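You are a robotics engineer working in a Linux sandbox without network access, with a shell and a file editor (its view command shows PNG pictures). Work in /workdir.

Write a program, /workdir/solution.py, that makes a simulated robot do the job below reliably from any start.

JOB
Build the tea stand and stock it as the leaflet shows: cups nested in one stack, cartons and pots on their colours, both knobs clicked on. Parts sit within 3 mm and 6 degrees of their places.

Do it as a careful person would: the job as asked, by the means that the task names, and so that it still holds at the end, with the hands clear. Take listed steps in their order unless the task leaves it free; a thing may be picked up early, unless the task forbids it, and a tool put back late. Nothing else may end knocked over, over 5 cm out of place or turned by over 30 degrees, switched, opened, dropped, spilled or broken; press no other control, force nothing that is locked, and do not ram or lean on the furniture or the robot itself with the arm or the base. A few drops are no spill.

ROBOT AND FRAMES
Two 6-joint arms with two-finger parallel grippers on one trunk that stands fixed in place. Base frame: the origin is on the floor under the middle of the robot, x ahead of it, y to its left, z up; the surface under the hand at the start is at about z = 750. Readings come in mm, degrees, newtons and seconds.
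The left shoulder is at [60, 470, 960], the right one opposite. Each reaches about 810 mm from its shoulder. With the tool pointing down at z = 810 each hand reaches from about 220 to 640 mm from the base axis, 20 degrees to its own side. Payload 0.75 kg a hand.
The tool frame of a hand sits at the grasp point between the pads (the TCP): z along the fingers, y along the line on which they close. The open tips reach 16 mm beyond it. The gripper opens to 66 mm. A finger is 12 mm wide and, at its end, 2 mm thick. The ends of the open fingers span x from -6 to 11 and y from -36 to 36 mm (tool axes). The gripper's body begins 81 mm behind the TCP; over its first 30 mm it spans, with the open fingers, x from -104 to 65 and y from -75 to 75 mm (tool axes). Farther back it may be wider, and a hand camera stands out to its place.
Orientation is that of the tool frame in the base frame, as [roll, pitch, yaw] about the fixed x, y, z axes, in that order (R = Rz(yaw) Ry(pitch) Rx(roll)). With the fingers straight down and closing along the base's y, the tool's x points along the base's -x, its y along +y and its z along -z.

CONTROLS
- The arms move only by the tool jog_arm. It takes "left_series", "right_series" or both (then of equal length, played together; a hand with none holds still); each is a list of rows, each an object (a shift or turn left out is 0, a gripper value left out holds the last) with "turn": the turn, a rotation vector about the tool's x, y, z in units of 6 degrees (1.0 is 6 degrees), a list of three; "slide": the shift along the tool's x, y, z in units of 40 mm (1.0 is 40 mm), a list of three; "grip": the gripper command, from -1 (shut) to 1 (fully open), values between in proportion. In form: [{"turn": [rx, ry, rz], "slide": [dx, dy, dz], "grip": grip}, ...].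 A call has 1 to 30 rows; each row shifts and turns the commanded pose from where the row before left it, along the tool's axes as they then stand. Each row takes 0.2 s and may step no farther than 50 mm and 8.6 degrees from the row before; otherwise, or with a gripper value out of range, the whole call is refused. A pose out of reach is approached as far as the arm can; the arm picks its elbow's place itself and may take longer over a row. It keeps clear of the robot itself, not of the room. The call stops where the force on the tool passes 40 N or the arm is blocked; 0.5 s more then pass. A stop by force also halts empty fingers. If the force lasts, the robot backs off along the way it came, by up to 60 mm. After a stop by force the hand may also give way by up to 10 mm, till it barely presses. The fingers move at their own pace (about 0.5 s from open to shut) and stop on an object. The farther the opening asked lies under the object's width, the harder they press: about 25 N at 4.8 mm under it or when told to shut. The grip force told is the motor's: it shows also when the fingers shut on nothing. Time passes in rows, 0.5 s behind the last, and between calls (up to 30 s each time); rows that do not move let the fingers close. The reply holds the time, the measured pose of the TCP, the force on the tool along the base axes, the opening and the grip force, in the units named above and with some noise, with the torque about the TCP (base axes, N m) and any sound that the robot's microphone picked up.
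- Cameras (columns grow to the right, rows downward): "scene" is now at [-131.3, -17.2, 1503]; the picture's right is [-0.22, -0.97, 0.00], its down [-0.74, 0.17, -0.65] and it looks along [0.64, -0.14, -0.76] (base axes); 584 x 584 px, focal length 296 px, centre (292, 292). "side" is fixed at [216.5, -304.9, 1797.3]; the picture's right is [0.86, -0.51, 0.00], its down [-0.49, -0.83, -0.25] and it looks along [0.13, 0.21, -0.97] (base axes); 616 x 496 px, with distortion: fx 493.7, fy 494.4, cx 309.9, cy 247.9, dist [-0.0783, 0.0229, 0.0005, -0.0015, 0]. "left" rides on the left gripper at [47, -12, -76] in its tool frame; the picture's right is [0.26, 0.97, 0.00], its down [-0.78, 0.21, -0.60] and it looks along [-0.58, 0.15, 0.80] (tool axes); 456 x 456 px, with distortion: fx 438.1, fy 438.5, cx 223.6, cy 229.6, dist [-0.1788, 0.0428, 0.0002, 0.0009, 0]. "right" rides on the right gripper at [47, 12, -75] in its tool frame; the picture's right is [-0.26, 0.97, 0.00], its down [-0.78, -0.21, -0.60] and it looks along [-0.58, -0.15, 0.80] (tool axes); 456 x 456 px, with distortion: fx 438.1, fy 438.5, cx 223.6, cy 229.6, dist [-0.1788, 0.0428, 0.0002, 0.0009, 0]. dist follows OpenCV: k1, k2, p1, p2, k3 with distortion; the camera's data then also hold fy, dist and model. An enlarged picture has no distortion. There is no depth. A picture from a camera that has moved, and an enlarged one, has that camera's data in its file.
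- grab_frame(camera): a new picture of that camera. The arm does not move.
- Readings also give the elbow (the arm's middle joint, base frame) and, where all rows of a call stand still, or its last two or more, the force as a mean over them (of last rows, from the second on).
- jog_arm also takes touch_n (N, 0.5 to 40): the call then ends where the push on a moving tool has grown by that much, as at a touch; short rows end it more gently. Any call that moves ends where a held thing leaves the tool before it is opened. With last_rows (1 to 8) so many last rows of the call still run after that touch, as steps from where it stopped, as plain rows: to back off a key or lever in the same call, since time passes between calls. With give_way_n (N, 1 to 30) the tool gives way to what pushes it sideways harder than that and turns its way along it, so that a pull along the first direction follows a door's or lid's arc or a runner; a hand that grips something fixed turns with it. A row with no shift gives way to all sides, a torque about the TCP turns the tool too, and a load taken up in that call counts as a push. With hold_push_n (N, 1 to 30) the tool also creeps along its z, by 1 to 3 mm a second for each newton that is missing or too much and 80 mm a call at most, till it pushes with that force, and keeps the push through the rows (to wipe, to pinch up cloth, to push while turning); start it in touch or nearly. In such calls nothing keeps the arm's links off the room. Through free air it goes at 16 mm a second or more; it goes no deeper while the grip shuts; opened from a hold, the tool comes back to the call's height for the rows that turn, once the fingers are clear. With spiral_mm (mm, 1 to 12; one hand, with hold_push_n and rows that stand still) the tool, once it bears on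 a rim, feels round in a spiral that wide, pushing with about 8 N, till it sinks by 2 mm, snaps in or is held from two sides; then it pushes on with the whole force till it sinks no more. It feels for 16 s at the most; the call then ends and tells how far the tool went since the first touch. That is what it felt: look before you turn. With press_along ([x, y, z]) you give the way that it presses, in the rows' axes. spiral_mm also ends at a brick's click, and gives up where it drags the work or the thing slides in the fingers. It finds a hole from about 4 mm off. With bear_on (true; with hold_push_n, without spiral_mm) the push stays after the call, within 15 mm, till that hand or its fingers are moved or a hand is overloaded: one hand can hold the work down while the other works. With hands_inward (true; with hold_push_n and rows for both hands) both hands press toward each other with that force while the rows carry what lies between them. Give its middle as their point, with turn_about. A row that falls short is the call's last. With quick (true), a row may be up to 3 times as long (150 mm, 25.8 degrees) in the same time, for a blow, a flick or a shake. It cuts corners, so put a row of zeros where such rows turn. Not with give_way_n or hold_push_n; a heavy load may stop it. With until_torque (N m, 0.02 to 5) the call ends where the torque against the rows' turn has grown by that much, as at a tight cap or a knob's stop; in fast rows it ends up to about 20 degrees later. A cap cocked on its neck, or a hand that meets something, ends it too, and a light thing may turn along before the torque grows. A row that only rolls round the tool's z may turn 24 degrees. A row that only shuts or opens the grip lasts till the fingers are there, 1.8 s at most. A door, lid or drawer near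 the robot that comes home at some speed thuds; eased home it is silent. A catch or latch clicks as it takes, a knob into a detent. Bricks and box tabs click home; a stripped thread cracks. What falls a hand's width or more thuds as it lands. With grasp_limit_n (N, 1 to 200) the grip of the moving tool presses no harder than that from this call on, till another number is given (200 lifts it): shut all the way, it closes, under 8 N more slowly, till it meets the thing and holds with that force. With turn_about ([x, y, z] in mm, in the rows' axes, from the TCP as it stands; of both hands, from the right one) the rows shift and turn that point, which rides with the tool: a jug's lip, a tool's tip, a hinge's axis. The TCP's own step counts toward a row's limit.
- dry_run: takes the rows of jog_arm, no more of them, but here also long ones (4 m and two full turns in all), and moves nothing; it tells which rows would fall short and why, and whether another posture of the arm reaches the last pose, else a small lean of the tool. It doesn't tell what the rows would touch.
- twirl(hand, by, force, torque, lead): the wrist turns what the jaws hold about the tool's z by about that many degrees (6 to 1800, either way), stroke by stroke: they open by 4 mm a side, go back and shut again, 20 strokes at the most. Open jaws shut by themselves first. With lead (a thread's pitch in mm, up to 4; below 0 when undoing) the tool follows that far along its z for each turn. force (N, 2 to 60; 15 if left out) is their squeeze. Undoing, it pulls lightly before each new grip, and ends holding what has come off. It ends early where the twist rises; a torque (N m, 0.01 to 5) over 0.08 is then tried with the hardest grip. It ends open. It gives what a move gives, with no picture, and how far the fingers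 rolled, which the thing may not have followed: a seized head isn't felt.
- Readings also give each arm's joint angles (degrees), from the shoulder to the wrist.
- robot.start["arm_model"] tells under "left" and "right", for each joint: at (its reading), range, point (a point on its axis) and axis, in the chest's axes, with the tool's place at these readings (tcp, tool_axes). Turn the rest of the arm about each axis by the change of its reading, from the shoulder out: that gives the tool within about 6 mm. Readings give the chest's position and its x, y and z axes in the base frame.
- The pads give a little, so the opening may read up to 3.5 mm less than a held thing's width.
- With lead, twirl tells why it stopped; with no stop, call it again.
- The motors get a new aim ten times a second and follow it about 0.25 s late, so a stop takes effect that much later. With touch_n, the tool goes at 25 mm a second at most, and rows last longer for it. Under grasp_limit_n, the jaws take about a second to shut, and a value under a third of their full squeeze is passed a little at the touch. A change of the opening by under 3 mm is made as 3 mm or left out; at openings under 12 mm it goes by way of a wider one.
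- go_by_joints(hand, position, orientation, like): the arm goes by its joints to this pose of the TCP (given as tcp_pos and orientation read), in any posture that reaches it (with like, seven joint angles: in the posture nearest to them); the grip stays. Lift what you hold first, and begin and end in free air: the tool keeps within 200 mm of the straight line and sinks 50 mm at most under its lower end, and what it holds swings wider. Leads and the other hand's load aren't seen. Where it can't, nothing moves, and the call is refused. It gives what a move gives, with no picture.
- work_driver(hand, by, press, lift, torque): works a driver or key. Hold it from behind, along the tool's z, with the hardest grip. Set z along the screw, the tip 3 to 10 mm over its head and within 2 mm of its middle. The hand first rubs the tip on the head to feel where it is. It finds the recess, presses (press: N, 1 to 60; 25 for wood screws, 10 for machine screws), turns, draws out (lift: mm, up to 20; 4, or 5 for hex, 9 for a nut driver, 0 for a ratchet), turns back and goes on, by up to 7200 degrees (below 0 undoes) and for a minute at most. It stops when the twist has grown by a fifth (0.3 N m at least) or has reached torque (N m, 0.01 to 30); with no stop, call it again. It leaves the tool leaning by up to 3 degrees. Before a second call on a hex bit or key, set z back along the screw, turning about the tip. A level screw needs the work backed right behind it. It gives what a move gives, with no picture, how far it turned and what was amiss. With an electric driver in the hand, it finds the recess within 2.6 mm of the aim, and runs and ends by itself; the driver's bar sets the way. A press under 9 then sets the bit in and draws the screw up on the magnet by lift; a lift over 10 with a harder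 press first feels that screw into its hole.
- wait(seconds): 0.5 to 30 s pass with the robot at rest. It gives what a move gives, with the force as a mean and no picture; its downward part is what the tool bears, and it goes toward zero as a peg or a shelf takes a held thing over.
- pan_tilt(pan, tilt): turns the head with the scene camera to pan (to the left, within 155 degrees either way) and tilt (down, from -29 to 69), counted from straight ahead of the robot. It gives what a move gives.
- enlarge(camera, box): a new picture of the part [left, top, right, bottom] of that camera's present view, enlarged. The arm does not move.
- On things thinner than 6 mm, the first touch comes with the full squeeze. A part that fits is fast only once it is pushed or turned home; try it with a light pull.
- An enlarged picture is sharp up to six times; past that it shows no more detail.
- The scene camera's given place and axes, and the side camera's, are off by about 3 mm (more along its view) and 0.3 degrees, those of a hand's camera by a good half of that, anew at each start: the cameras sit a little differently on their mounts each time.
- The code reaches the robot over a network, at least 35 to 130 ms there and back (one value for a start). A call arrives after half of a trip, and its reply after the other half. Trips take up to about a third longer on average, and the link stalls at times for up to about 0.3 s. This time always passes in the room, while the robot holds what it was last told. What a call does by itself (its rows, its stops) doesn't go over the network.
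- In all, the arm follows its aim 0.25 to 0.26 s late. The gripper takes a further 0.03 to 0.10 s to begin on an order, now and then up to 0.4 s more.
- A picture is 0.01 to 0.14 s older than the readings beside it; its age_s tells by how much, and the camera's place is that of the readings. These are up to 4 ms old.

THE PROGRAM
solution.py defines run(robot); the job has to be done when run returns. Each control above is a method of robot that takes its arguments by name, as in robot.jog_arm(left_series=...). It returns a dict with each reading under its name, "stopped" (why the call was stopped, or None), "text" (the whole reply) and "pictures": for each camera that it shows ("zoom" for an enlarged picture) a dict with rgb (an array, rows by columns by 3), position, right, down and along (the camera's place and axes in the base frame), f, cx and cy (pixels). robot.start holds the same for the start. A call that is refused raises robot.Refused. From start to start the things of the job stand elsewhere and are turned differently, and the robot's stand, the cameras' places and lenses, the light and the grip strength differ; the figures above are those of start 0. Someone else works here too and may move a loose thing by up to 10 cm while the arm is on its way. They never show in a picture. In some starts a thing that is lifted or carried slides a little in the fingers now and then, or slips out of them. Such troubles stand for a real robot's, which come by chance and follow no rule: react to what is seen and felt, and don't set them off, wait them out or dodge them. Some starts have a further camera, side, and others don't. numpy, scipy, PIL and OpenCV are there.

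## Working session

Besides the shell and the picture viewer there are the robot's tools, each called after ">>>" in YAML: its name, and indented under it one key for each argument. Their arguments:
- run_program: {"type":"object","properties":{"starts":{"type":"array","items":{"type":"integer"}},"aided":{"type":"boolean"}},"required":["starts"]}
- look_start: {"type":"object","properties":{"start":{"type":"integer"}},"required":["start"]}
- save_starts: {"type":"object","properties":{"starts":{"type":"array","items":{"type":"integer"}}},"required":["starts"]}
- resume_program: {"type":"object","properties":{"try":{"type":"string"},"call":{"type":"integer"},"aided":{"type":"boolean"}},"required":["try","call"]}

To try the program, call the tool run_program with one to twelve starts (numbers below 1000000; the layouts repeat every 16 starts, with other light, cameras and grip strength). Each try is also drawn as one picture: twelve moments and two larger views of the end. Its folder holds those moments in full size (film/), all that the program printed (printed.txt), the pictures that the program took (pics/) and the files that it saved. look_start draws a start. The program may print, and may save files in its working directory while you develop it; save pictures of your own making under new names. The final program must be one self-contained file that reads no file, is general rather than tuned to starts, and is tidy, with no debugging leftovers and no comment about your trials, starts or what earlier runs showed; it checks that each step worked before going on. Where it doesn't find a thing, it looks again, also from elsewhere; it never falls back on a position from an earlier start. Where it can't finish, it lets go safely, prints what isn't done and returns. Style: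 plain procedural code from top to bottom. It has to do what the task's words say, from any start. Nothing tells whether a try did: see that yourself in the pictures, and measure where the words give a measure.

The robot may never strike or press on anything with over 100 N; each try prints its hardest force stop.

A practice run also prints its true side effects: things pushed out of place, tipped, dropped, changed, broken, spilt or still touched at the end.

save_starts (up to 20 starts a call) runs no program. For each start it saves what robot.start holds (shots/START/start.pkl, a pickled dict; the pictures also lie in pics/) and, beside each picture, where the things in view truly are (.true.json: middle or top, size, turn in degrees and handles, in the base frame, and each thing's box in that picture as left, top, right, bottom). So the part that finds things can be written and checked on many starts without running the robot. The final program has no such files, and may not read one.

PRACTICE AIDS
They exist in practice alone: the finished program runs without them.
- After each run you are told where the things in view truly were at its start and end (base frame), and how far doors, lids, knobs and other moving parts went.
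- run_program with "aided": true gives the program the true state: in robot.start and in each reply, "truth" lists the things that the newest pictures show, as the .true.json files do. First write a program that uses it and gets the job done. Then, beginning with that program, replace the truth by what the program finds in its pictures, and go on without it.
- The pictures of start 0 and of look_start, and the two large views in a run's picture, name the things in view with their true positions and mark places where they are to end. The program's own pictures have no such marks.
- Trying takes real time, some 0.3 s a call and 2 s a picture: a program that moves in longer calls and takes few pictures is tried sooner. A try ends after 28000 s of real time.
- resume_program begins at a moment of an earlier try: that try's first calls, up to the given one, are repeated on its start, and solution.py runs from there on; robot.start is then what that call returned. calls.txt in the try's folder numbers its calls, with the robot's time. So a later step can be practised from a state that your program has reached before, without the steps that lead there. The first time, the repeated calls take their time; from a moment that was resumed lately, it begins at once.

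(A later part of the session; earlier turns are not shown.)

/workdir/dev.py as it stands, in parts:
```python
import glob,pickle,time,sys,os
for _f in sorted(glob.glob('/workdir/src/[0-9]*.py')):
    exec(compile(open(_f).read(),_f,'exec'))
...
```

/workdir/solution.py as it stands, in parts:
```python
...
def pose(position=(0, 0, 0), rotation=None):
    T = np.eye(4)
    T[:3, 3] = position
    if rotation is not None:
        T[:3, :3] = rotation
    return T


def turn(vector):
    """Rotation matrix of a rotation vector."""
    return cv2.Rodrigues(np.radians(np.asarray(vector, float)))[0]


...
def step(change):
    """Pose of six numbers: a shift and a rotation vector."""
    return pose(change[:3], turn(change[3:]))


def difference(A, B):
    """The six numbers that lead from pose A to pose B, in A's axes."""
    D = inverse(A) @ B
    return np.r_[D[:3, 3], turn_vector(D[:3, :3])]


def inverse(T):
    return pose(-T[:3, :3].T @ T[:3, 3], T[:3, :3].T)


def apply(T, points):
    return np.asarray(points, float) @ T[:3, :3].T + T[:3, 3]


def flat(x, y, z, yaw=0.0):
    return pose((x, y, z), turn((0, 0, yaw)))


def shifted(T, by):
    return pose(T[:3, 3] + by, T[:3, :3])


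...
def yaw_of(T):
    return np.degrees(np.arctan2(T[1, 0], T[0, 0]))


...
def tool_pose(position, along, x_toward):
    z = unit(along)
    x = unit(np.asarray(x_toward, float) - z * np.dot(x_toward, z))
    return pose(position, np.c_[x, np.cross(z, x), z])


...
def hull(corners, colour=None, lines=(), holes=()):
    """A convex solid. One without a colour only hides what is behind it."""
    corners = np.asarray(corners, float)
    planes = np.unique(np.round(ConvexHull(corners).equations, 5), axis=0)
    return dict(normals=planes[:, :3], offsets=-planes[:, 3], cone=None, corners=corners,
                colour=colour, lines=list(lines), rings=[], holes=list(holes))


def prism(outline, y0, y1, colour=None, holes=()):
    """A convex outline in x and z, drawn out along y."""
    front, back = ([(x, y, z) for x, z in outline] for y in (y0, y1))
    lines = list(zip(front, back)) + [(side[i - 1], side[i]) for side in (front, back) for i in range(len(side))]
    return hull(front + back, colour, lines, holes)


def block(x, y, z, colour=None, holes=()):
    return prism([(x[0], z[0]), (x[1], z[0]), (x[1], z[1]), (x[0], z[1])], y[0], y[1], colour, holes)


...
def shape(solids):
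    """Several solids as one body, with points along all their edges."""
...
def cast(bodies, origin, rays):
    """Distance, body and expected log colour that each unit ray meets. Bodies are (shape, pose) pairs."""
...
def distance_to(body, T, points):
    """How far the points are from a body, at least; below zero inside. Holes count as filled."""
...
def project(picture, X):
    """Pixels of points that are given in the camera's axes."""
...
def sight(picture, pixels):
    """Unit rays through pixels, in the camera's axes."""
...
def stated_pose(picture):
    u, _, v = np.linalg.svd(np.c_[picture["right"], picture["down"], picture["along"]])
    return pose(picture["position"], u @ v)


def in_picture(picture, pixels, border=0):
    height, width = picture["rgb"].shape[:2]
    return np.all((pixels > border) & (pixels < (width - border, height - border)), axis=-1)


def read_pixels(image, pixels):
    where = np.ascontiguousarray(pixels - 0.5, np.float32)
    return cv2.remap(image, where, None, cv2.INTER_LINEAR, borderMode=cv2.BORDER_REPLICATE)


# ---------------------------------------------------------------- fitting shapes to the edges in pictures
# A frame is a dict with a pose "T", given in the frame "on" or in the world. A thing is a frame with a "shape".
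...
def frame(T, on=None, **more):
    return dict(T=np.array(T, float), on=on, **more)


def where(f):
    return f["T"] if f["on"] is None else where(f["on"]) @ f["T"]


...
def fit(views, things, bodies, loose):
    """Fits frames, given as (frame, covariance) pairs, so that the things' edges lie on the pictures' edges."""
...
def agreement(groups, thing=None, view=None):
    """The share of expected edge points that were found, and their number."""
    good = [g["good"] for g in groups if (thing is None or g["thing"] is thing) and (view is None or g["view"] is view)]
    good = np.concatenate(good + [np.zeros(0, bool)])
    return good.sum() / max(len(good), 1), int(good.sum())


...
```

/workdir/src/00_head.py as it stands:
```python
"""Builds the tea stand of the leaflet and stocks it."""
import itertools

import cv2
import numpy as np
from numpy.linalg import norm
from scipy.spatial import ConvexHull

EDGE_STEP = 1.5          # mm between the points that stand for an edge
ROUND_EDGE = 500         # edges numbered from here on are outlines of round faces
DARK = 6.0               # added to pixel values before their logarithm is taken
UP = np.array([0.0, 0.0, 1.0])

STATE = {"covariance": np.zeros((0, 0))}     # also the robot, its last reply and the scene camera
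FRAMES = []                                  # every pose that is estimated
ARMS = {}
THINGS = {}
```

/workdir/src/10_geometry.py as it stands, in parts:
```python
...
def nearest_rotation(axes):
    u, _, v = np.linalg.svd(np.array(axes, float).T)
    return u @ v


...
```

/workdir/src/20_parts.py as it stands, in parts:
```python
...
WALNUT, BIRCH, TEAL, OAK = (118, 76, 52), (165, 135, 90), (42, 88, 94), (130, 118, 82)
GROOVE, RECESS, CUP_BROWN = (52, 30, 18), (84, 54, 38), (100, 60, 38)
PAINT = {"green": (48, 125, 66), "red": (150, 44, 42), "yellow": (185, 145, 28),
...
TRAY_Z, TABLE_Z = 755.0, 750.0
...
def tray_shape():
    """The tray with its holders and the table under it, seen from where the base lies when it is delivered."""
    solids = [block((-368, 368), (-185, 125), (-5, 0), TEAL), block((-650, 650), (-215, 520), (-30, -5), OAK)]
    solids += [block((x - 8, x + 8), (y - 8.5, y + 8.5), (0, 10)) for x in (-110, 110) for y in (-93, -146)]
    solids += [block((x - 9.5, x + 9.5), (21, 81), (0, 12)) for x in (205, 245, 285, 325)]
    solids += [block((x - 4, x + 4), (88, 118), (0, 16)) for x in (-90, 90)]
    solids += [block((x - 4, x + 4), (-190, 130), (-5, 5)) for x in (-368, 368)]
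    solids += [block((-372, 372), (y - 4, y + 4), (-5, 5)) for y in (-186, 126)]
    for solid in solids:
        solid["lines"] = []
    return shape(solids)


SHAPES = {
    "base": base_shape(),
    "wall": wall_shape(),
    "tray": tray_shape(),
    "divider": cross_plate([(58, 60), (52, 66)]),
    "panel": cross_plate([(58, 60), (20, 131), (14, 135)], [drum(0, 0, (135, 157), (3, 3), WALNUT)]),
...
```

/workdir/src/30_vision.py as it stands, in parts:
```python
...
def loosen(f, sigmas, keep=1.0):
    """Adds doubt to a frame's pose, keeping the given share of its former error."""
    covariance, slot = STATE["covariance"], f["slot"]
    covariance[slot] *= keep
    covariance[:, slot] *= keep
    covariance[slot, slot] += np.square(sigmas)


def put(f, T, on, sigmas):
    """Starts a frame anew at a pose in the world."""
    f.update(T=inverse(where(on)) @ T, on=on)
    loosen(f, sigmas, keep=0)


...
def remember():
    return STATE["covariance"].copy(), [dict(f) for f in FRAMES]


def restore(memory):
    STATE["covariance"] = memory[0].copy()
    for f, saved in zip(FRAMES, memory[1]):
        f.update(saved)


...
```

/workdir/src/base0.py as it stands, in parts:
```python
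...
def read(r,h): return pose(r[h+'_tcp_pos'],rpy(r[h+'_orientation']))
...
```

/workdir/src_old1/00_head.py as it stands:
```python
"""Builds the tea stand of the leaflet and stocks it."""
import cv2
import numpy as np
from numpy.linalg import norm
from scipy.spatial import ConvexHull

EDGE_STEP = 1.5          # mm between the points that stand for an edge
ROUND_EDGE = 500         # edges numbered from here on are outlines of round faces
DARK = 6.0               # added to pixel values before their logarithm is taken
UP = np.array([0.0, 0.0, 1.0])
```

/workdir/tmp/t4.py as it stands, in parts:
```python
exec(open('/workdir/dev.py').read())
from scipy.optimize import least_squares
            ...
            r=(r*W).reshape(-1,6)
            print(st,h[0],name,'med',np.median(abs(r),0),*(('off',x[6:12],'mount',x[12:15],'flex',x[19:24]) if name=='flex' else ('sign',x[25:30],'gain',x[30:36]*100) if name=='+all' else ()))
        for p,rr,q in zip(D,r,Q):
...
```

```bash
cd /workdir; export OMP_NUM_THREADS=1 OPENBLAS_NUM_THREADS=1; sed 's#/workdir/src/#/workdir/src_old1/#' dev.py > tmp/dev_old.py; sed "s#/workdir/dev.py#/workdir/tmp/dev_old.py#; s#if name=='flex' else ('sign'#if name=='flex' else ('base',x[:6]) if name=='offs' else ('sign'#" tmp/t4.py > tmp/t4b.py; python3 tmp/t4b.py | grep -E "offs|flex" | cut -c1-220
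```

```text
0 r offs med [0.12 0.2  0.16 0.05 0.06 0.03] base [-5.94  2.27  0.1  -0.12  0.64 -0.02]
0 r flex med [0.12 0.21 0.15 0.05 0.06 0.03] off [-0.46 -0.59 -0.13  0.46 -1.2   2.09] mount [ 0.42  2.38 -0.28] flex [-0.01  0.02 -0.12 -0.13  0.77]
0 l offs med [0.1  0.16 0.13 0.04 0.04 0.04] base [-0.52  0.36 -1.06 -0.03 -0.02  0.01]
0 l flex med [0.08 0.14 0.15 0.03 0.04 0.03] off [ 0.14  0.07 -0.45 -0.57  0.1   0.72] mount [-0.91 -0.01  1.34] flex [-0.01  0.06 -0.21 -0.34  0.34]
3 r offs med [0.21 0.17 0.15 0.07 0.06 0.04] base [ 2.95  0.89 -0.91 -0.4   0.31  0.04]
3 r flex med [0.17 0.2  0.17 0.06 0.07 0.03] off [ 0.96 -0.81 -0.25 -2.56  0.12  0.68] mount [ 0.48  1.31 -0.48] flex [ 0.01  0.11 -0.2  -0.6   0.06]
3 l offs med [0.13 0.09 0.1  0.03 0.04 0.03] base [-3.37 -4.44  0.28  0.07 -0.22  0.  ]
3 l flex med [0.12 0.09 0.1  0.03 0.04 0.03] off [ 0.07  0.32 -0.31  1.06 -0.05 -0.37] mount [ 0.29  2.84 -2.2 ] flex [-0.01  0.05 -0.2  -0.06 -0.39]
9 r offs med [0.16 0.21 0.19 0.11 0.07 0.04] base [ 3.54  3.37 -0.28 -0.38  0.46  0.01]
9 r flex med [0.16 0.21 0.23 0.09 0.08 0.04] off [ 0.33 -0.97 -0.13 -1.46  1.3   0.91] mount [-1.74  2.44  0.57] flex [ 0.02  0.07 -0.14 -0.36 -0.16]
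9 l offs med [0.12 0.1  0.12 0.03 0.04 0.02] base [11.74 -2.03  1.35  0.45  0.02 -0.05]
9 l flex med [0.12 0.11 0.14 0.03 0.04 0.02] off [-1.13  0.27 -0.08  3.67  2.58 -1.04] mount [-0.04 -0.53 -1.87] flex [-0.02  0.11 -0.04  0.1  -0.32]
14 r offs med [0.25 0.28 0.25 0.09 0.09 0.09] base [-8.02  0.84 -0.81 -0.29  0.5  -0.03]
14 r flex med [0.25 0.27 0.26 0.11 0.08 0.08] off [-0.57 -0.38 -0.44  1.47 -2.02  5.09] mount [ 0.65  0.68 -0.82] flex [-0.02  0.12  0.37 -0.46 -0.97]
14 l offs med [0.23 0.23 0.15 0.04 0.04 0.11] base [-5.31  0.31 -0.34  0.27  0.44 -0.02]
14 l flex med [0.22 0.23 0.14 0.04 0.04 0.12] off [-0.5  -0.49 -0.14  1.1  -2.26  1.21] mount [ 2.24 -0.52 -0.16] flex [ 0.    0.07  0.07 -0.09 -0.61]
```

```bash
cd /workdir; cat >> src/20_parts.py <<'EOF'
def finger_shape(side):
    """A finger, from its inner face at the tip. Only the edges that the hand's camera sees are marked."""
    def section(z, x, y):
        return [(a, side * b, z) for a in x for b in y]

    tip, waist = section(15.27, (-1.67, 8.08), (0, 2.5)), section(-20.7, (-14.47, 15.42), (3.53, 17.68))
    lines = [(tip[0], waist[0]), (tip[3], waist[3]), (tip[0], tip[2])]
    return shape([hull(tip + waist, FINGER_GREY, lines),
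                  hull(waist + section(-60, (-28, 29), (5, 30)) + section(-75, (-20, 20), (5, 28)))])


def palm_shape(side):
    """The gripper behind its fingers, with the cameras on it and the wrist."""
    rail = [(x, y, z) for z in (-72, -103) for sx in (-1, 1) for sy in (-1, 1) for x, y in ((33 * sx, 45 * sy), (20 * sx, 76 * sy))]
    return shape([hull(rail), block((33, 68), sorted((-side * 2, -side * 22)), (-100, -74)),
                  block((-107, -33), (-26, 26), (-140, -92)), block((-33, 33), (-33, 33), (-225, -103))])


FINGER_SHAPES = [finger_shape(side) for side in (1, -1)]
FOREARM = shape([block((-25, 25), (-48, 48), (-70, 22)), block((-26, 26), (-30, 30), (-320, -70))])
UPPER_ARM = shape([block((-70, 35), (-55, 55), (-40, 330))])
LEAFLET = shape([prism([(-5, -5), (200, -5), (145, 262), (130, 262)], -235, 235)])


EOF
python3 - <<'EOF'
s=open('/workdir/src/20_parts.py').read()
s=s.replace('''GROOVE, RECESS, CUP_BROWN = (52, 30, 18), (84, 54, 38), (100, 60, 38)''','''GROOVE, RECESS, CUP_BROWN, FINGER_GREY = (52, 30, 18), (84, 54, 38), (100, 60, 38), (24, 24, 25)''')
s=s.replace("LEAFLET = shape([prism([(-5, -5), (200, -5), (145, 262), (130, 262)], -235, 235)])\n","")
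s=s.replace('''    for solid in solids:
        solid["lines"] = []
''','''    solids.append(hull([(x, y, z) for x in (-245, 195) for y, z in ((195, -5), (400, -5), (335, 265))]))
    for solid in solids:
        solid["lines"] = []
''').replace('"""The tray with its holders and the table under it, seen','"""The tray with its holders, the table and the leaflet, seen')
open('/workdir/src/20_parts.py','w').write(s)
EOF
cat > src/40_arm.py <<'EOF'
# ---------------------------------------------------------------- the arms' build
# Joint angles here: heading, lean of the upper arm, bend of the elbow, forearm roll, wrist bend, tool roll.
# The readings are off by what the frames stand, flange (the joints' zeros), tool and camera come to hold.

def set_up_arm(start, hand):
    model = start["arm_model"][hand]
    chest = pose(start["chest position"], nearest_rotation(start["chest axes"]))
    shoulder, elbow, wrist = np.array(model["point"])[[1, 3, 5]]
    tool = chest @ pose(model["tcp"], nearest_rotation(model["tool_axes"]))
    arm = dict(name=hand, side=1 if hand == "left" else -1, shoulder=pose(apply(chest, shoulder)), aim=tool, reading=tool,
               lengths=(norm(elbow - shoulder), norm(wrist - elbow), norm(model["tcp"] - wrist)), held=None,
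               mount=inverse(tool) @ stated_pose(start["pictures"][hand]))
    arm["stand"] = frame(arm["shoulder"], None, (5, 5, 2, 0.4, 0.4, 0.2))
    arm["flange"] = frame(np.eye(4), arm["stand"], (0.8, 0.8, 0.6, 2.2, 2.2, 2.2))
    arm["tool"] = frame(np.eye(4), arm["flange"], TOOL_PLAY)
    arm["camera"] = frame(arm["mount"], arm["tool"], (1.8, 1.8, 1.8, 0.2, 0.2, 0.2))
    arm["grip"] = frame(np.eye(4), arm["tool"], np.ones(6))
    arm["fingers"] = [frame(np.eye(4), arm["tool"], shape=s, play=0.05) for s in FINGER_SHAPES]
    arm["palm"] = frame(np.eye(4), arm["tool"], shape=palm_shape(arm["side"]))
    arm["limbs"] = [frame(np.eye(4), arm["stand"], shape=s) for s in (UPPER_ARM, FOREARM)]
    ARMS[hand] = arm


def other(arm):
    return ARMS["right" if arm["name"] == "left" else "left"]


def links(arm, q):
    """Poses of upper arm, forearm, wrist housing, wrist and tool about the shoulder; each has its z along the link."""
    upper_length, fore_length, hand_length = arm["lengths"]
    upper = pose(rotation=turn((0, 0, q[0])) @ turn((0, q[1], 0)))
    fore = upper @ pose((0, 0, upper_length), turn((0, q[2], 0)))
    housing = fore @ pose((0, 0, fore_length), turn((0, 0, q[3])))
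    wrist = housing @ pose(rotation=turn((0, q[4], 0)))
    return upper, fore, housing, wrist, wrist @ pose((0, 0, hand_length), turn((0, 0, q[5])))


def solve_joints(arm, T):
    """Joint angles, elbow up, that put the tool at T about the shoulder, or as near as the stretched arm gets."""
    upper, fore, hand = arm["lengths"]
    wrist = T[:3, 3] - hand * T[:3, 2]
    reach = norm(wrist)
    heading = np.degrees(np.arctan2(wrist[1], wrist[0]))
    bend = np.arccos(np.clip((reach ** 2 - upper ** 2 - fore ** 2) / (2 * upper * fore), -1, 1))
    lean = np.arccos(wrist[2] / reach) - np.arctan2(fore * np.sin(bend), upper + fore * np.cos(bend))
    R = (turn((0, 0, heading)) @ turn((0, np.degrees(lean + bend), 0))).T @ T[:3, :3]
    rest = np.arctan2(R[1, 2], R[0, 2]), np.arccos(np.clip(R[2, 2], -1, 1)), np.arctan2(R[2, 1], -R[2, 0])
    return np.r_[heading, np.degrees([lean, bend, *rest])]


def joints_for(arm, T):
    return solve_joints(arm, inverse(arm["stand"]["T"]) @ T)


def tool_at(arm, q):
    return arm["stand"]["T"] @ links(arm, q)[-1]


def strain(q):
    """How awkward a posture is; infinite beyond the joints' ranges."""
    room = np.minimum(q - LOW_JOINTS, HIGH_JOINTS - q)
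    return np.inf if room.min() < 0 else float(((1 - np.minimum(room / 16, 1)) ** 2) @ (1, 1, 5, 1, 2, 1))


def note_reading(arm, reading):
    """Moves the frames of an arm to a new reading of its tool's pose."""
    moved = difference(arm["reading"], reading)
    keep = np.exp(-norm(moved[:3]) / 250 - norm(moved[3:]) / 50 - 0.005)
    arm["tool"]["T"] = step(keep * difference(np.eye(4), arm["tool"]["T"]))
    loosen(arm["tool"], TOOL_PLAY * np.sqrt(1 - keep ** 2), keep)
    arm["reading"] = reading
    arm["q"] = solve_joints(arm, inverse(arm["shoulder"]) @ reading) + arm["flange"]["total"]
    upper, _, housing, _, tool = links(arm, arm["q"])
    gear = [100 * difference(tool, links(arm, arm["q"] + 0.01 * joint)[-1]) for joint in np.eye(6)]
    arm["flange"].update(T=tool, gear=np.transpose(gear))
    arm["limbs"][0]["T"], arm["limbs"][1]["T"] = upper, housing


def note_reply(reply):
    STATE["reply"] = reply
    for hand, arm in ARMS.items():
        roll, pitch, yaw = reply[hand + "_orientation"]
        note_reading(arm, pose(reply[hand + "_tcp_pos"], turn((0, 0, yaw)) @ turn((0, pitch, 0)) @ turn((roll, 0, 0))))
        arm["opening"] = reply[hand + "_gripper_width"]
        for finger, side in zip(arm["fingers"], (1, -1)):
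            finger["T"] = pose((0, side * arm["opening"] / 2, 0))


def bodies_of(arm):
    return arm["fingers"] + [arm["palm"]] + arm["limbs"]


# ---------------------------------------------------------------- moving

def jog(arm, aims, stride=30.0, **options):
    """Leads the commanded pose through the aims. Returns why it was stopped, or None."""
    rows = []
    for A, B in zip([arm["aim"]] + aims, aims):
        shift, spin = B[:3, 3] - A[:3, 3], difference(A, B)[3:]
        count = max(1, int(np.ceil(max(norm(shift), 4.5 * norm(spin)) / stride)))
        for i in range(count):
            axes = A[:3, :3] @ turn(spin * i / count)
            rows.append({"slide": (shift @ axes / count / 40).tolist(), "turn": (spin / count / 6).tolist()})
    arm["aim"] = aims[-1]
    for first in range(0, len(rows), 30):
        reply = STATE["robot"].jog_arm(**{arm["name"] + "_series": rows[first:first + 30]}, **options)
        note_reply(reply)
        if reply["stopped"]:
            arm["aim"] = arm["reading"]
            return reply["stopped"]
    return None


def aim_for(arm, q):
    return arm["shoulder"] @ links(arm, q - arm["flange"]["total"])[-1]


def move(arm, poses, stride=30.0):
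    """Moves the tool along straight lines through true poses."""
    return jog(arm, [shifted(aim_for(arm, joints_for(arm, T)), SAG * UP) for T in poses], stride)


def corrected_aim(arm, goal):
    """The aim that makes up for the whole way from the tool's true pose to the goal."""
    now, then = (aim_for(arm, joints_for(arm, T)) for T in (where(arm["tool"]), goal))
    return pose(arm["aim"][:3, 3] + then[:3, 3] - now[:3, 3], then[:3, :3] @ now[:3, :3].T @ arm["aim"][:3, :3])


def set_opening(arm, opening, **options):
    rows = [{"grip": float(np.clip(opening / 33 - 1, -1, 1))}]
    note_reply(STATE["robot"].jog_arm(**{arm["name"] + "_series": rows}, **options))


EOF
python3 - <<'EOF'
s=open('/workdir/src/00_head.py').read()
s=s.replace('''
STATE =''','''SAG = 3.0                # mm that the tool hangs below its aim
TOOL_PLAY = np.array([0.35, 0.35, 0.35, 0.1, 0.1, 0.1])       # what the arm's model leaves unexplained
LOW_JOINTS = np.array([-160, -85, 19, -165, 14, -166])
HIGH_JOINTS = np.array([160, 78, 150, 165, 120, 166])

STATE =''')
open('/workdir/src/00_head.py','w').write(s)
EOF
cat > src/50_look.py <<'EOF'
# ---------------------------------------------------------------- looking

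def take(camera, points=None):
    """A view of a camera: the whole picture, or enlarged so that it just shows the given points."""
    eye, wide = (STATE["scene"] if camera == "scene" else ARMS[camera]["camera"]), STATE["wide"][camera]
    size = np.array(wide["rgb"].shape[1::-1])
    if points is not None:
        X = apply(inverse(where(eye)), points)
        pixels = project(wide, X[X[:, 2] > 20])
    if points is None or not len(pixels) or np.ptp(pixels, axis=0).max() > 0.8 * size.min():
        picture = STATE["robot"].grab_frame(camera=camera)["pictures"][camera]
    else:
        half = max(np.ptp(pixels, axis=0).max() / 2, size.min() / 11.5)
        middle = np.clip((pixels.min(0) + pixels.max(0)) / 2, half, size - half)
        box = np.r_[np.ceil(middle - half), np.floor(middle + half)].astype(int).tolist()
        picture = STATE["robot"].enlarge(camera=camera, box=box)["pictures"]["zoom"]
    if camera == "scene":
        eye["on"]["T"] = stated_pose(picture)
    else:
        note_reading(ARMS[camera], stated_pose(picture) @ inverse(ARMS[camera]["mount"]))
    return dict(picture, frame=eye, camera=camera)


def around(T, x, y, z):
    """The corners of a box in the axes of a pose."""
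    return apply(T, list(itertools.product(x, y, z)))


def known_things():
    return [t for t in THINGS.values() if t["known"]]


def all_bodies():
    return known_things() + [body for arm in ARMS.values() for body in bodies_of(arm)]


def observe(views, things=None):
    """Fits the known things and the arms to views taken together, unless the fit turns out a bad one."""
    things = known_things() if things is None else things
    for thing in things:
        loosen(thing, (0.08, 0.08, 0.03, 0.02, 0.02, 0.03))
    fingers = [finger for view in views if view["camera"] in ARMS and "dist" in view for finger in ARMS[view["camera"]]["fingers"]]
    memory = remember()
    groups = fit(views, things + fingers, all_bodies())
    judged = [g for g in groups if g["thing"]["slot"] is not None]
    bad = [view for view in views if agreement(judged, view=view)[0] < 0.35]
    if bad:
        restore(memory)
        rest = [view for view in views if not any(view is b for b in bad)]
        return observe(rest, things) if rest else []
    return groups


# ---------------------------------------------------------------- finding things anywhere on the table

def likeness(logs, colours):
    """How well log colours fit expected ones, from 0 to 1, whatever the shading."""
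    gap = logs - colours
    shade = gap.mean(-1)
    return np.exp(-0.5 * (((gap - shade[..., None]) ** 2).sum(-1) / 0.2 ** 2 + (np.maximum(abs(shade) - 0.3, 0) / 0.35) ** 2))


def explain(view, cell=4):
    """A view in coarse cells: its log colours without their cast, how far known things explain them, and their depth."""
    logs = np.log(cv2.resize(view["rgb"], None, fx=1 / cell, fy=1 / cell, interpolation=cv2.INTER_AREA) + np.float32(DARK))
    pixels = (np.mgrid[:logs.shape[0], :logs.shape[1]][::-1].reshape(2, -1).T + 0.5) * cell
    C, bodies = where(view["frame"]), all_bodies()
    depth, owner, colour = cast([(b["shape"], where(b)) for b in bodies], C[:3, 3], sight(view, pixels) @ C[:3, :3].T)
    colour = colour.reshape(logs.shape)
    gap = (logs - colour).reshape(-1, 3)
    teal = np.isfinite(gap[:, 0]) & (colour.reshape(-1, 3) @ (-1, 0, 1) > 0.4)
    wood = np.isfinite(gap[:, 0]) & ~teal
    casts = [np.median(gap[part], axis=0) for part in (teal, wood) if part.sum() > 100]
    logs = logs - (np.mean(casts, axis=0) if casts else 0)
    robot = (owner >= len(known_things())).reshape(logs.shape[:2])
    explained = cv2.dilate(np.nan_to_num(likeness(logs, colour)).astype(np.float32), np.ones((2, 2)))
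    depth = np.where(cv2.dilate(robot.astype(np.uint8), np.ones((5, 5))), 0, depth.reshape(robot.shape))
    return dict(view=view, cell=cell, logs=logs, explained=explained, depth=depth.astype(np.float32))


def candidates(thing, sights, resting, yaws, pitch=3.0):
    """Poses on the tray's plane at which a thing would fill unexplained patches of its colour, with their scores."""
    xs, ys = np.arange(-500, 500, pitch), np.arange(-340, 190, pitch)
    tray, body = where(THINGS["tray"]), thing["shape"]
    levels = np.linspace(0, apply(resting, body["corners"])[:, 2].max() if body["height"] is None else body["height"], 13)[1::2]
    reach = np.arange(-int(body["radius"] / pitch) - 5, int(body["radius"] / pitch) + 6) * pitch
    evidence = []
    for s in sights:
        match = np.max([likeness(s["logs"], np.log(np.multiply(c, 0.8) + DARK)) for c in body["colours"]], axis=0)
        evidence.append((match * (1 - s["explained"]) - 0.3 * (1 - match)).astype(np.float32))
    layers = []
    for z in levels:
        grid = apply(tray, np.dstack(np.meshgrid(xs, ys, z)).reshape(-1, 3))
        total, seen = np.zeros((2, len(ys), len(xs)), np.float32)
        for s, image in zip(sights, evidence):
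            X = apply(inverse(where(s["view"]["frame"])), grid)
            pixels = project(s["view"], np.c_[X[:, :2], np.maximum(X[:, 2], 1)]).reshape(len(ys), len(xs), 2)
            open_to_view = read_pixels(s["depth"], pixels / s["cell"]) > norm(X, axis=1).reshape(seen.shape) - 8
            open_to_view &= in_picture(s["view"], pixels)
            total += open_to_view * read_pixels(image, pixels / s["cell"])
            seen += open_to_view
        layers.append(total / np.maximum(seen, 1))
    scores = []
    for yaw in yaws:
        score = 0
        for z, layer in zip(levels, layers):
            gap = distance_to(body, flat(0, 0, 0, yaw) @ resting, np.dstack(np.meshgrid(reach, reach, z)).reshape(-1, 3))
            inside, outside = gap < 1, (gap > 6) & (gap < 13)
            kernel = inside / max(inside.sum(), 1) - 0.7 * outside / max(outside.sum(), 1)
            score = score + cv2.filter2D(layer, -1, kernel.reshape(len(reach), -1)) / len(levels)
        scores.append(score)
    best, turned = np.max(scores, axis=0), np.argmax(scores, axis=0)
    rows, columns = np.nonzero((best == cv2.dilate(best, np.ones((9, 9)))) & (best > 0.08))
    found = []
    for row, column in zip(rows, columns):
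        x, y = xs[column], ys[row]
        on_tray = abs(x) < 372 and -190 < y < 130
        found.append((best[row, column], tray @ flat(x, y, 0 if on_tray else TABLE_Z - TRAY_Z, yaws[turned[row, column]]) @ resting))
    return sorted(found, key=lambda item: -item[0])


def try_pose(thing, T, sigmas, views):
    """Fits a thing from a guessed pose. Returns the share of its edges that the views then show, and their number."""
    put(thing, T, THINGS["tray"], sigmas)
    thing["known"] = True
    return agreement(fit(views, [thing], all_bodies()), thing)


def find(thing, views):
    """Looks for a thing that stands anywhere on the table. Returns whether it is known now."""
    thing["known"] = False
    sights = [explain(view) for view in views]
    yaws = [0] if thing["shape"]["round"] else np.arange(0, 180, 12)
    memory, best, merit = remember(), None, 0.0
    for score, T in candidates(thing, sights, np.eye(4), yaws)[:4]:
        if score > merit:
            share, count = try_pose(thing, T, (4, 4, 0.3, 0.2, 0.2, 0.2 if thing["shape"]["round"] else 8), views)
            if share > 0.45 and count > 8 and score * share > merit:
                best, merit = remember(), score * share
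            restore(memory)
    if best:
        restore(best)
    return thing["known"]


# ---------------------------------------------------------------- the first survey

def tray_in(view):
    """The pose of the tray by the outline of its colour, or None."""
    logs = np.log(cv2.GaussianBlur(view["rgb"], (0, 0), 1) + np.float32(DARK))
    teal = (logs[..., 1] - logs[..., 0] > 0.25) & (logs[..., 2] - logs[..., 0] > 0.25) & (abs(logs[..., 2] - logs[..., 1]) < 0.35)
    count, labels = cv2.connectedComponents(cv2.dilate(teal.astype(np.uint8), np.ones((9, 9))))
    C = where(view["frame"])
    for label in np.argsort(-np.bincount(labels[teal], minlength=count))[:3]:
        rays = sight(view, np.argwhere(teal & (labels == label))[:, ::-1] + 0.5) @ C[:3, :3].T
        rays = rays[rays[:, 2] < -0.1]
        if len(rays) > 200:
            points = C[:2, 3] + rays[:, :2] * ((TRAY_Z + 3 - C[2, 3]) / rays[:, 2:])
            middle, (width, depth), angle = cv2.minAreaRect(points.astype(np.float32))
            yaw = (angle if width > depth else angle + 90) % 180 - 180
            if abs(max(width, depth) - 744) < 50 and abs(min(width, depth) - 320) < 50:
                return flat(*middle, TRAY_Z, yaw) @ pose((0, 30, 0))
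    return None


def table_views():
    """Three enlarged views of the scene camera that cover the tray and the table round it."""
    tray = where(THINGS["tray"])
    return [take("scene", around(tray, (x - 150, x + 150), (-270, 160), (0, 60))) for x in (-270, 0, 270)]


def set_up_things():
    tray = THINGS["tray"] = frame(np.eye(4), None, np.ones(6), shape=SHAPES["tray"], kind="tray", name="tray", known=False)
    for name, kind, _ in PARTS:
        THINGS[name] = frame(np.eye(4), tray, np.ones(6), shape=SHAPES[kind], kind=kind, name=name, known=False, done=False)


def find_kit():
    """Finds the tray, and the wooden parts in their holders. Returns the views of the table, or None."""
    tray, base = THINGS["tray"], THINGS["base"]
    for head in (None, (0, 50), (-25, 50), (25, 50)):
        if head:
            note_reply(STATE["robot"].pan_tilt(pan=head[0], tilt=head[1]))
        T = tray_in(take("scene"))
        if T is None:
            continue
        put(tray, T, None, (8, 8, 0.1, 0.02, 0.02, 1.2))
        tray["known"] = True
        holders = [THINGS[name] for name, _, home in PARTS if home is not None]
        for name, _, home in PARTS:
            if home is not None:
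                put(THINGS[name], T @ home, tray, (0.8, 0.4, 0.1, 0.4, 0.05, 0.15))
                THINGS[name]["known"] = True
        views = table_views()
        if agreement(observe(views, holders))[0] < 0.5:
            continue
        memory, outcomes = remember(), []
        for yaw in (0, 180):
            share, count = try_pose(base, where(tray) @ flat(0, 0, 0, yaw), (15, 8, 0.1, 0.03, 0.03, 2.5), views)
            outcomes.append((share * count, share, remember()))
            restore(memory)
        _, share, memory = max(outcomes, key=lambda outcome: outcome[0])
        restore(memory)
        if share > 0.5:
            return views
    return None


EOF
python3 - <<'EOF'
s=open('/workdir/src/20_parts.py').read()
s=s.replace('''

def finger_shape''','''for name, body in SHAPES.items():
    body["round"] = name in ("cup", "knob", "white", "black")
    body["height"] = 70 if name in ("white", "black") else None
    body["colours"] = [solid["colour"] for solid in body["solids"] if solid["colour"]]

# Each part by name, with its kind and, if it comes in a holder, its place on the tray.
PARTS = [("base", "base", None), ("near wall", "wall", flat(0, -145.7, 0)), ("far wall", "wall", flat(0, -92.8, 0)),
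         ("first divider", "divider", flat(205.5, 51.1, 0, 90)), ("second divider", "divider", flat(245.5, 51.1, 0, 90)),
         ("first panel", "panel", flat(285.5, 51.1, 0, 90)), ("second panel", "panel", flat(325.5, 51.1, 0, 90)),
         ("rail", "rail", flat(0, 103, 16))]
PARTS += [(colour + " carton", colour, None) for colour in ("green", "red", "yellow")]
PARTS += [("cup %d" % number, "cup", None) for number in range(1, 6)]
PARTS += [(colour + " pot", colour, None) for colour in ("white", "black")]
PARTS += [("knob %d" % number, "knob", None) for number in (1, 2)]


def finger_shape''').replace("\n\nfor name, body in SHAPES","\nfor name, body in SHAPES")
open('/workdir/src/20_parts.py','w').write(s)
EOF
cat > src/e4.py <<'EOF'
import pickle,time
def run(robot):
    STATE['robot']=robot; start=robot.start
    for h in ('left','right'): set_up_arm(start,h)
    note_reply(start)
    STATE['wide']=start['pictures']
    STATE['scene']=frame(np.eye(4),frame(stated_pose(start['pictures']['scene'])),(3,3,5,.3,.3,.3))
    set_up_things()
    for arm in ARMS.values():
        q=joints_for(arm,tool_pose([300,arm['side']*520,1080],[0,0,-1],[-1,0,0]))
        jog(arm,[aim_for(arm,arm['q']+(q-arm['q'])*i/12) for i in range(1,13)])
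    wide=take('scene'); T=tray_in(wide); print(T[:3,3],yaw_of(T))
    put(THINGS['tray'],T,None,np.ones(6))
    views=table_views()
    pickle.dump((start,STATE['reply'],[{k:v for k,v in w.items() if k!='frame'} for w in [wide]+views]),open('log.pkl','wb'))
EOF
cat src/[0-9]*.py src/e4.py > solution.py; export OMP_NUM_THREADS=1; time python3 -c "
exec(open('dev.py').read())
for s in range(16):
    st=pickle.load(open(f'shots/{s}/start.pkl','rb')); p=st['pictures']['scene']; T=tray_in(dict(p,frame=frame(stated_pose(p)))); print(s,None if T is None else (T[:3,3],round(yaw_of(T),1)))
print({k:len(v['cage']) for k,v in SHAPES.items()},len(palm_shape(1)['cage']),len(FINGER_SHAPES[0]['cage']))
"
```

```text
0 (array([ 468.82, -145.09,  755.  ]), np.float64(-90.9))
1 (array([570.96, -51.98, 755.  ]), np.float64(-89.3))
2 (array([ 487.79, -143.93,  755.  ]), np.float64(-89.4))
3 (array([471.57,  12.4 , 755.  ]), np.float64(-89.6))
4 (array([536.99,   6.89, 755.  ]), np.float64(-90.0))
5 (array([ 512.48, -136.66,  755.  ]), np.float64(-91.1))
6 (array([473.97, -50.26, 755.  ]), np.float64(-90.8))
7 (array([485.88, -47.28, 755.  ]), np.float64(-90.7))
8 (array([462.81,  44.53, 755.  ]), np.float64(-90.5))
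9 (array([489.26,  38.63, 755.  ]), np.float64(-90.2))
10 (array([538.05, -88.01, 755.  ]), np.float64(-90.3))
11 (array([480.78,  62.77, 755.  ]), np.float64(-90.0))
12 None
13 (array([538.7 , -36.35, 755.  ]), np.float64(-90.2))
14 (array([467.18, -94.53, 755.  ]), np.float64(-90.5))
15 (array([524.35,  11.51, 755.  ]), np.float64(-91.3))
{'base': 600, 'wall': 428, 'tray': 2106, 'divider': 218, 'panel': 306, 'rail': 184, 'cup': 228, 'knob': 72, 'green': 96, 'red': 96, 'yellow': 96, 'white': 252, 'black': 252} 444 140
real	0m1.196s
user	0m0.684s
sys	0m0.523s
```

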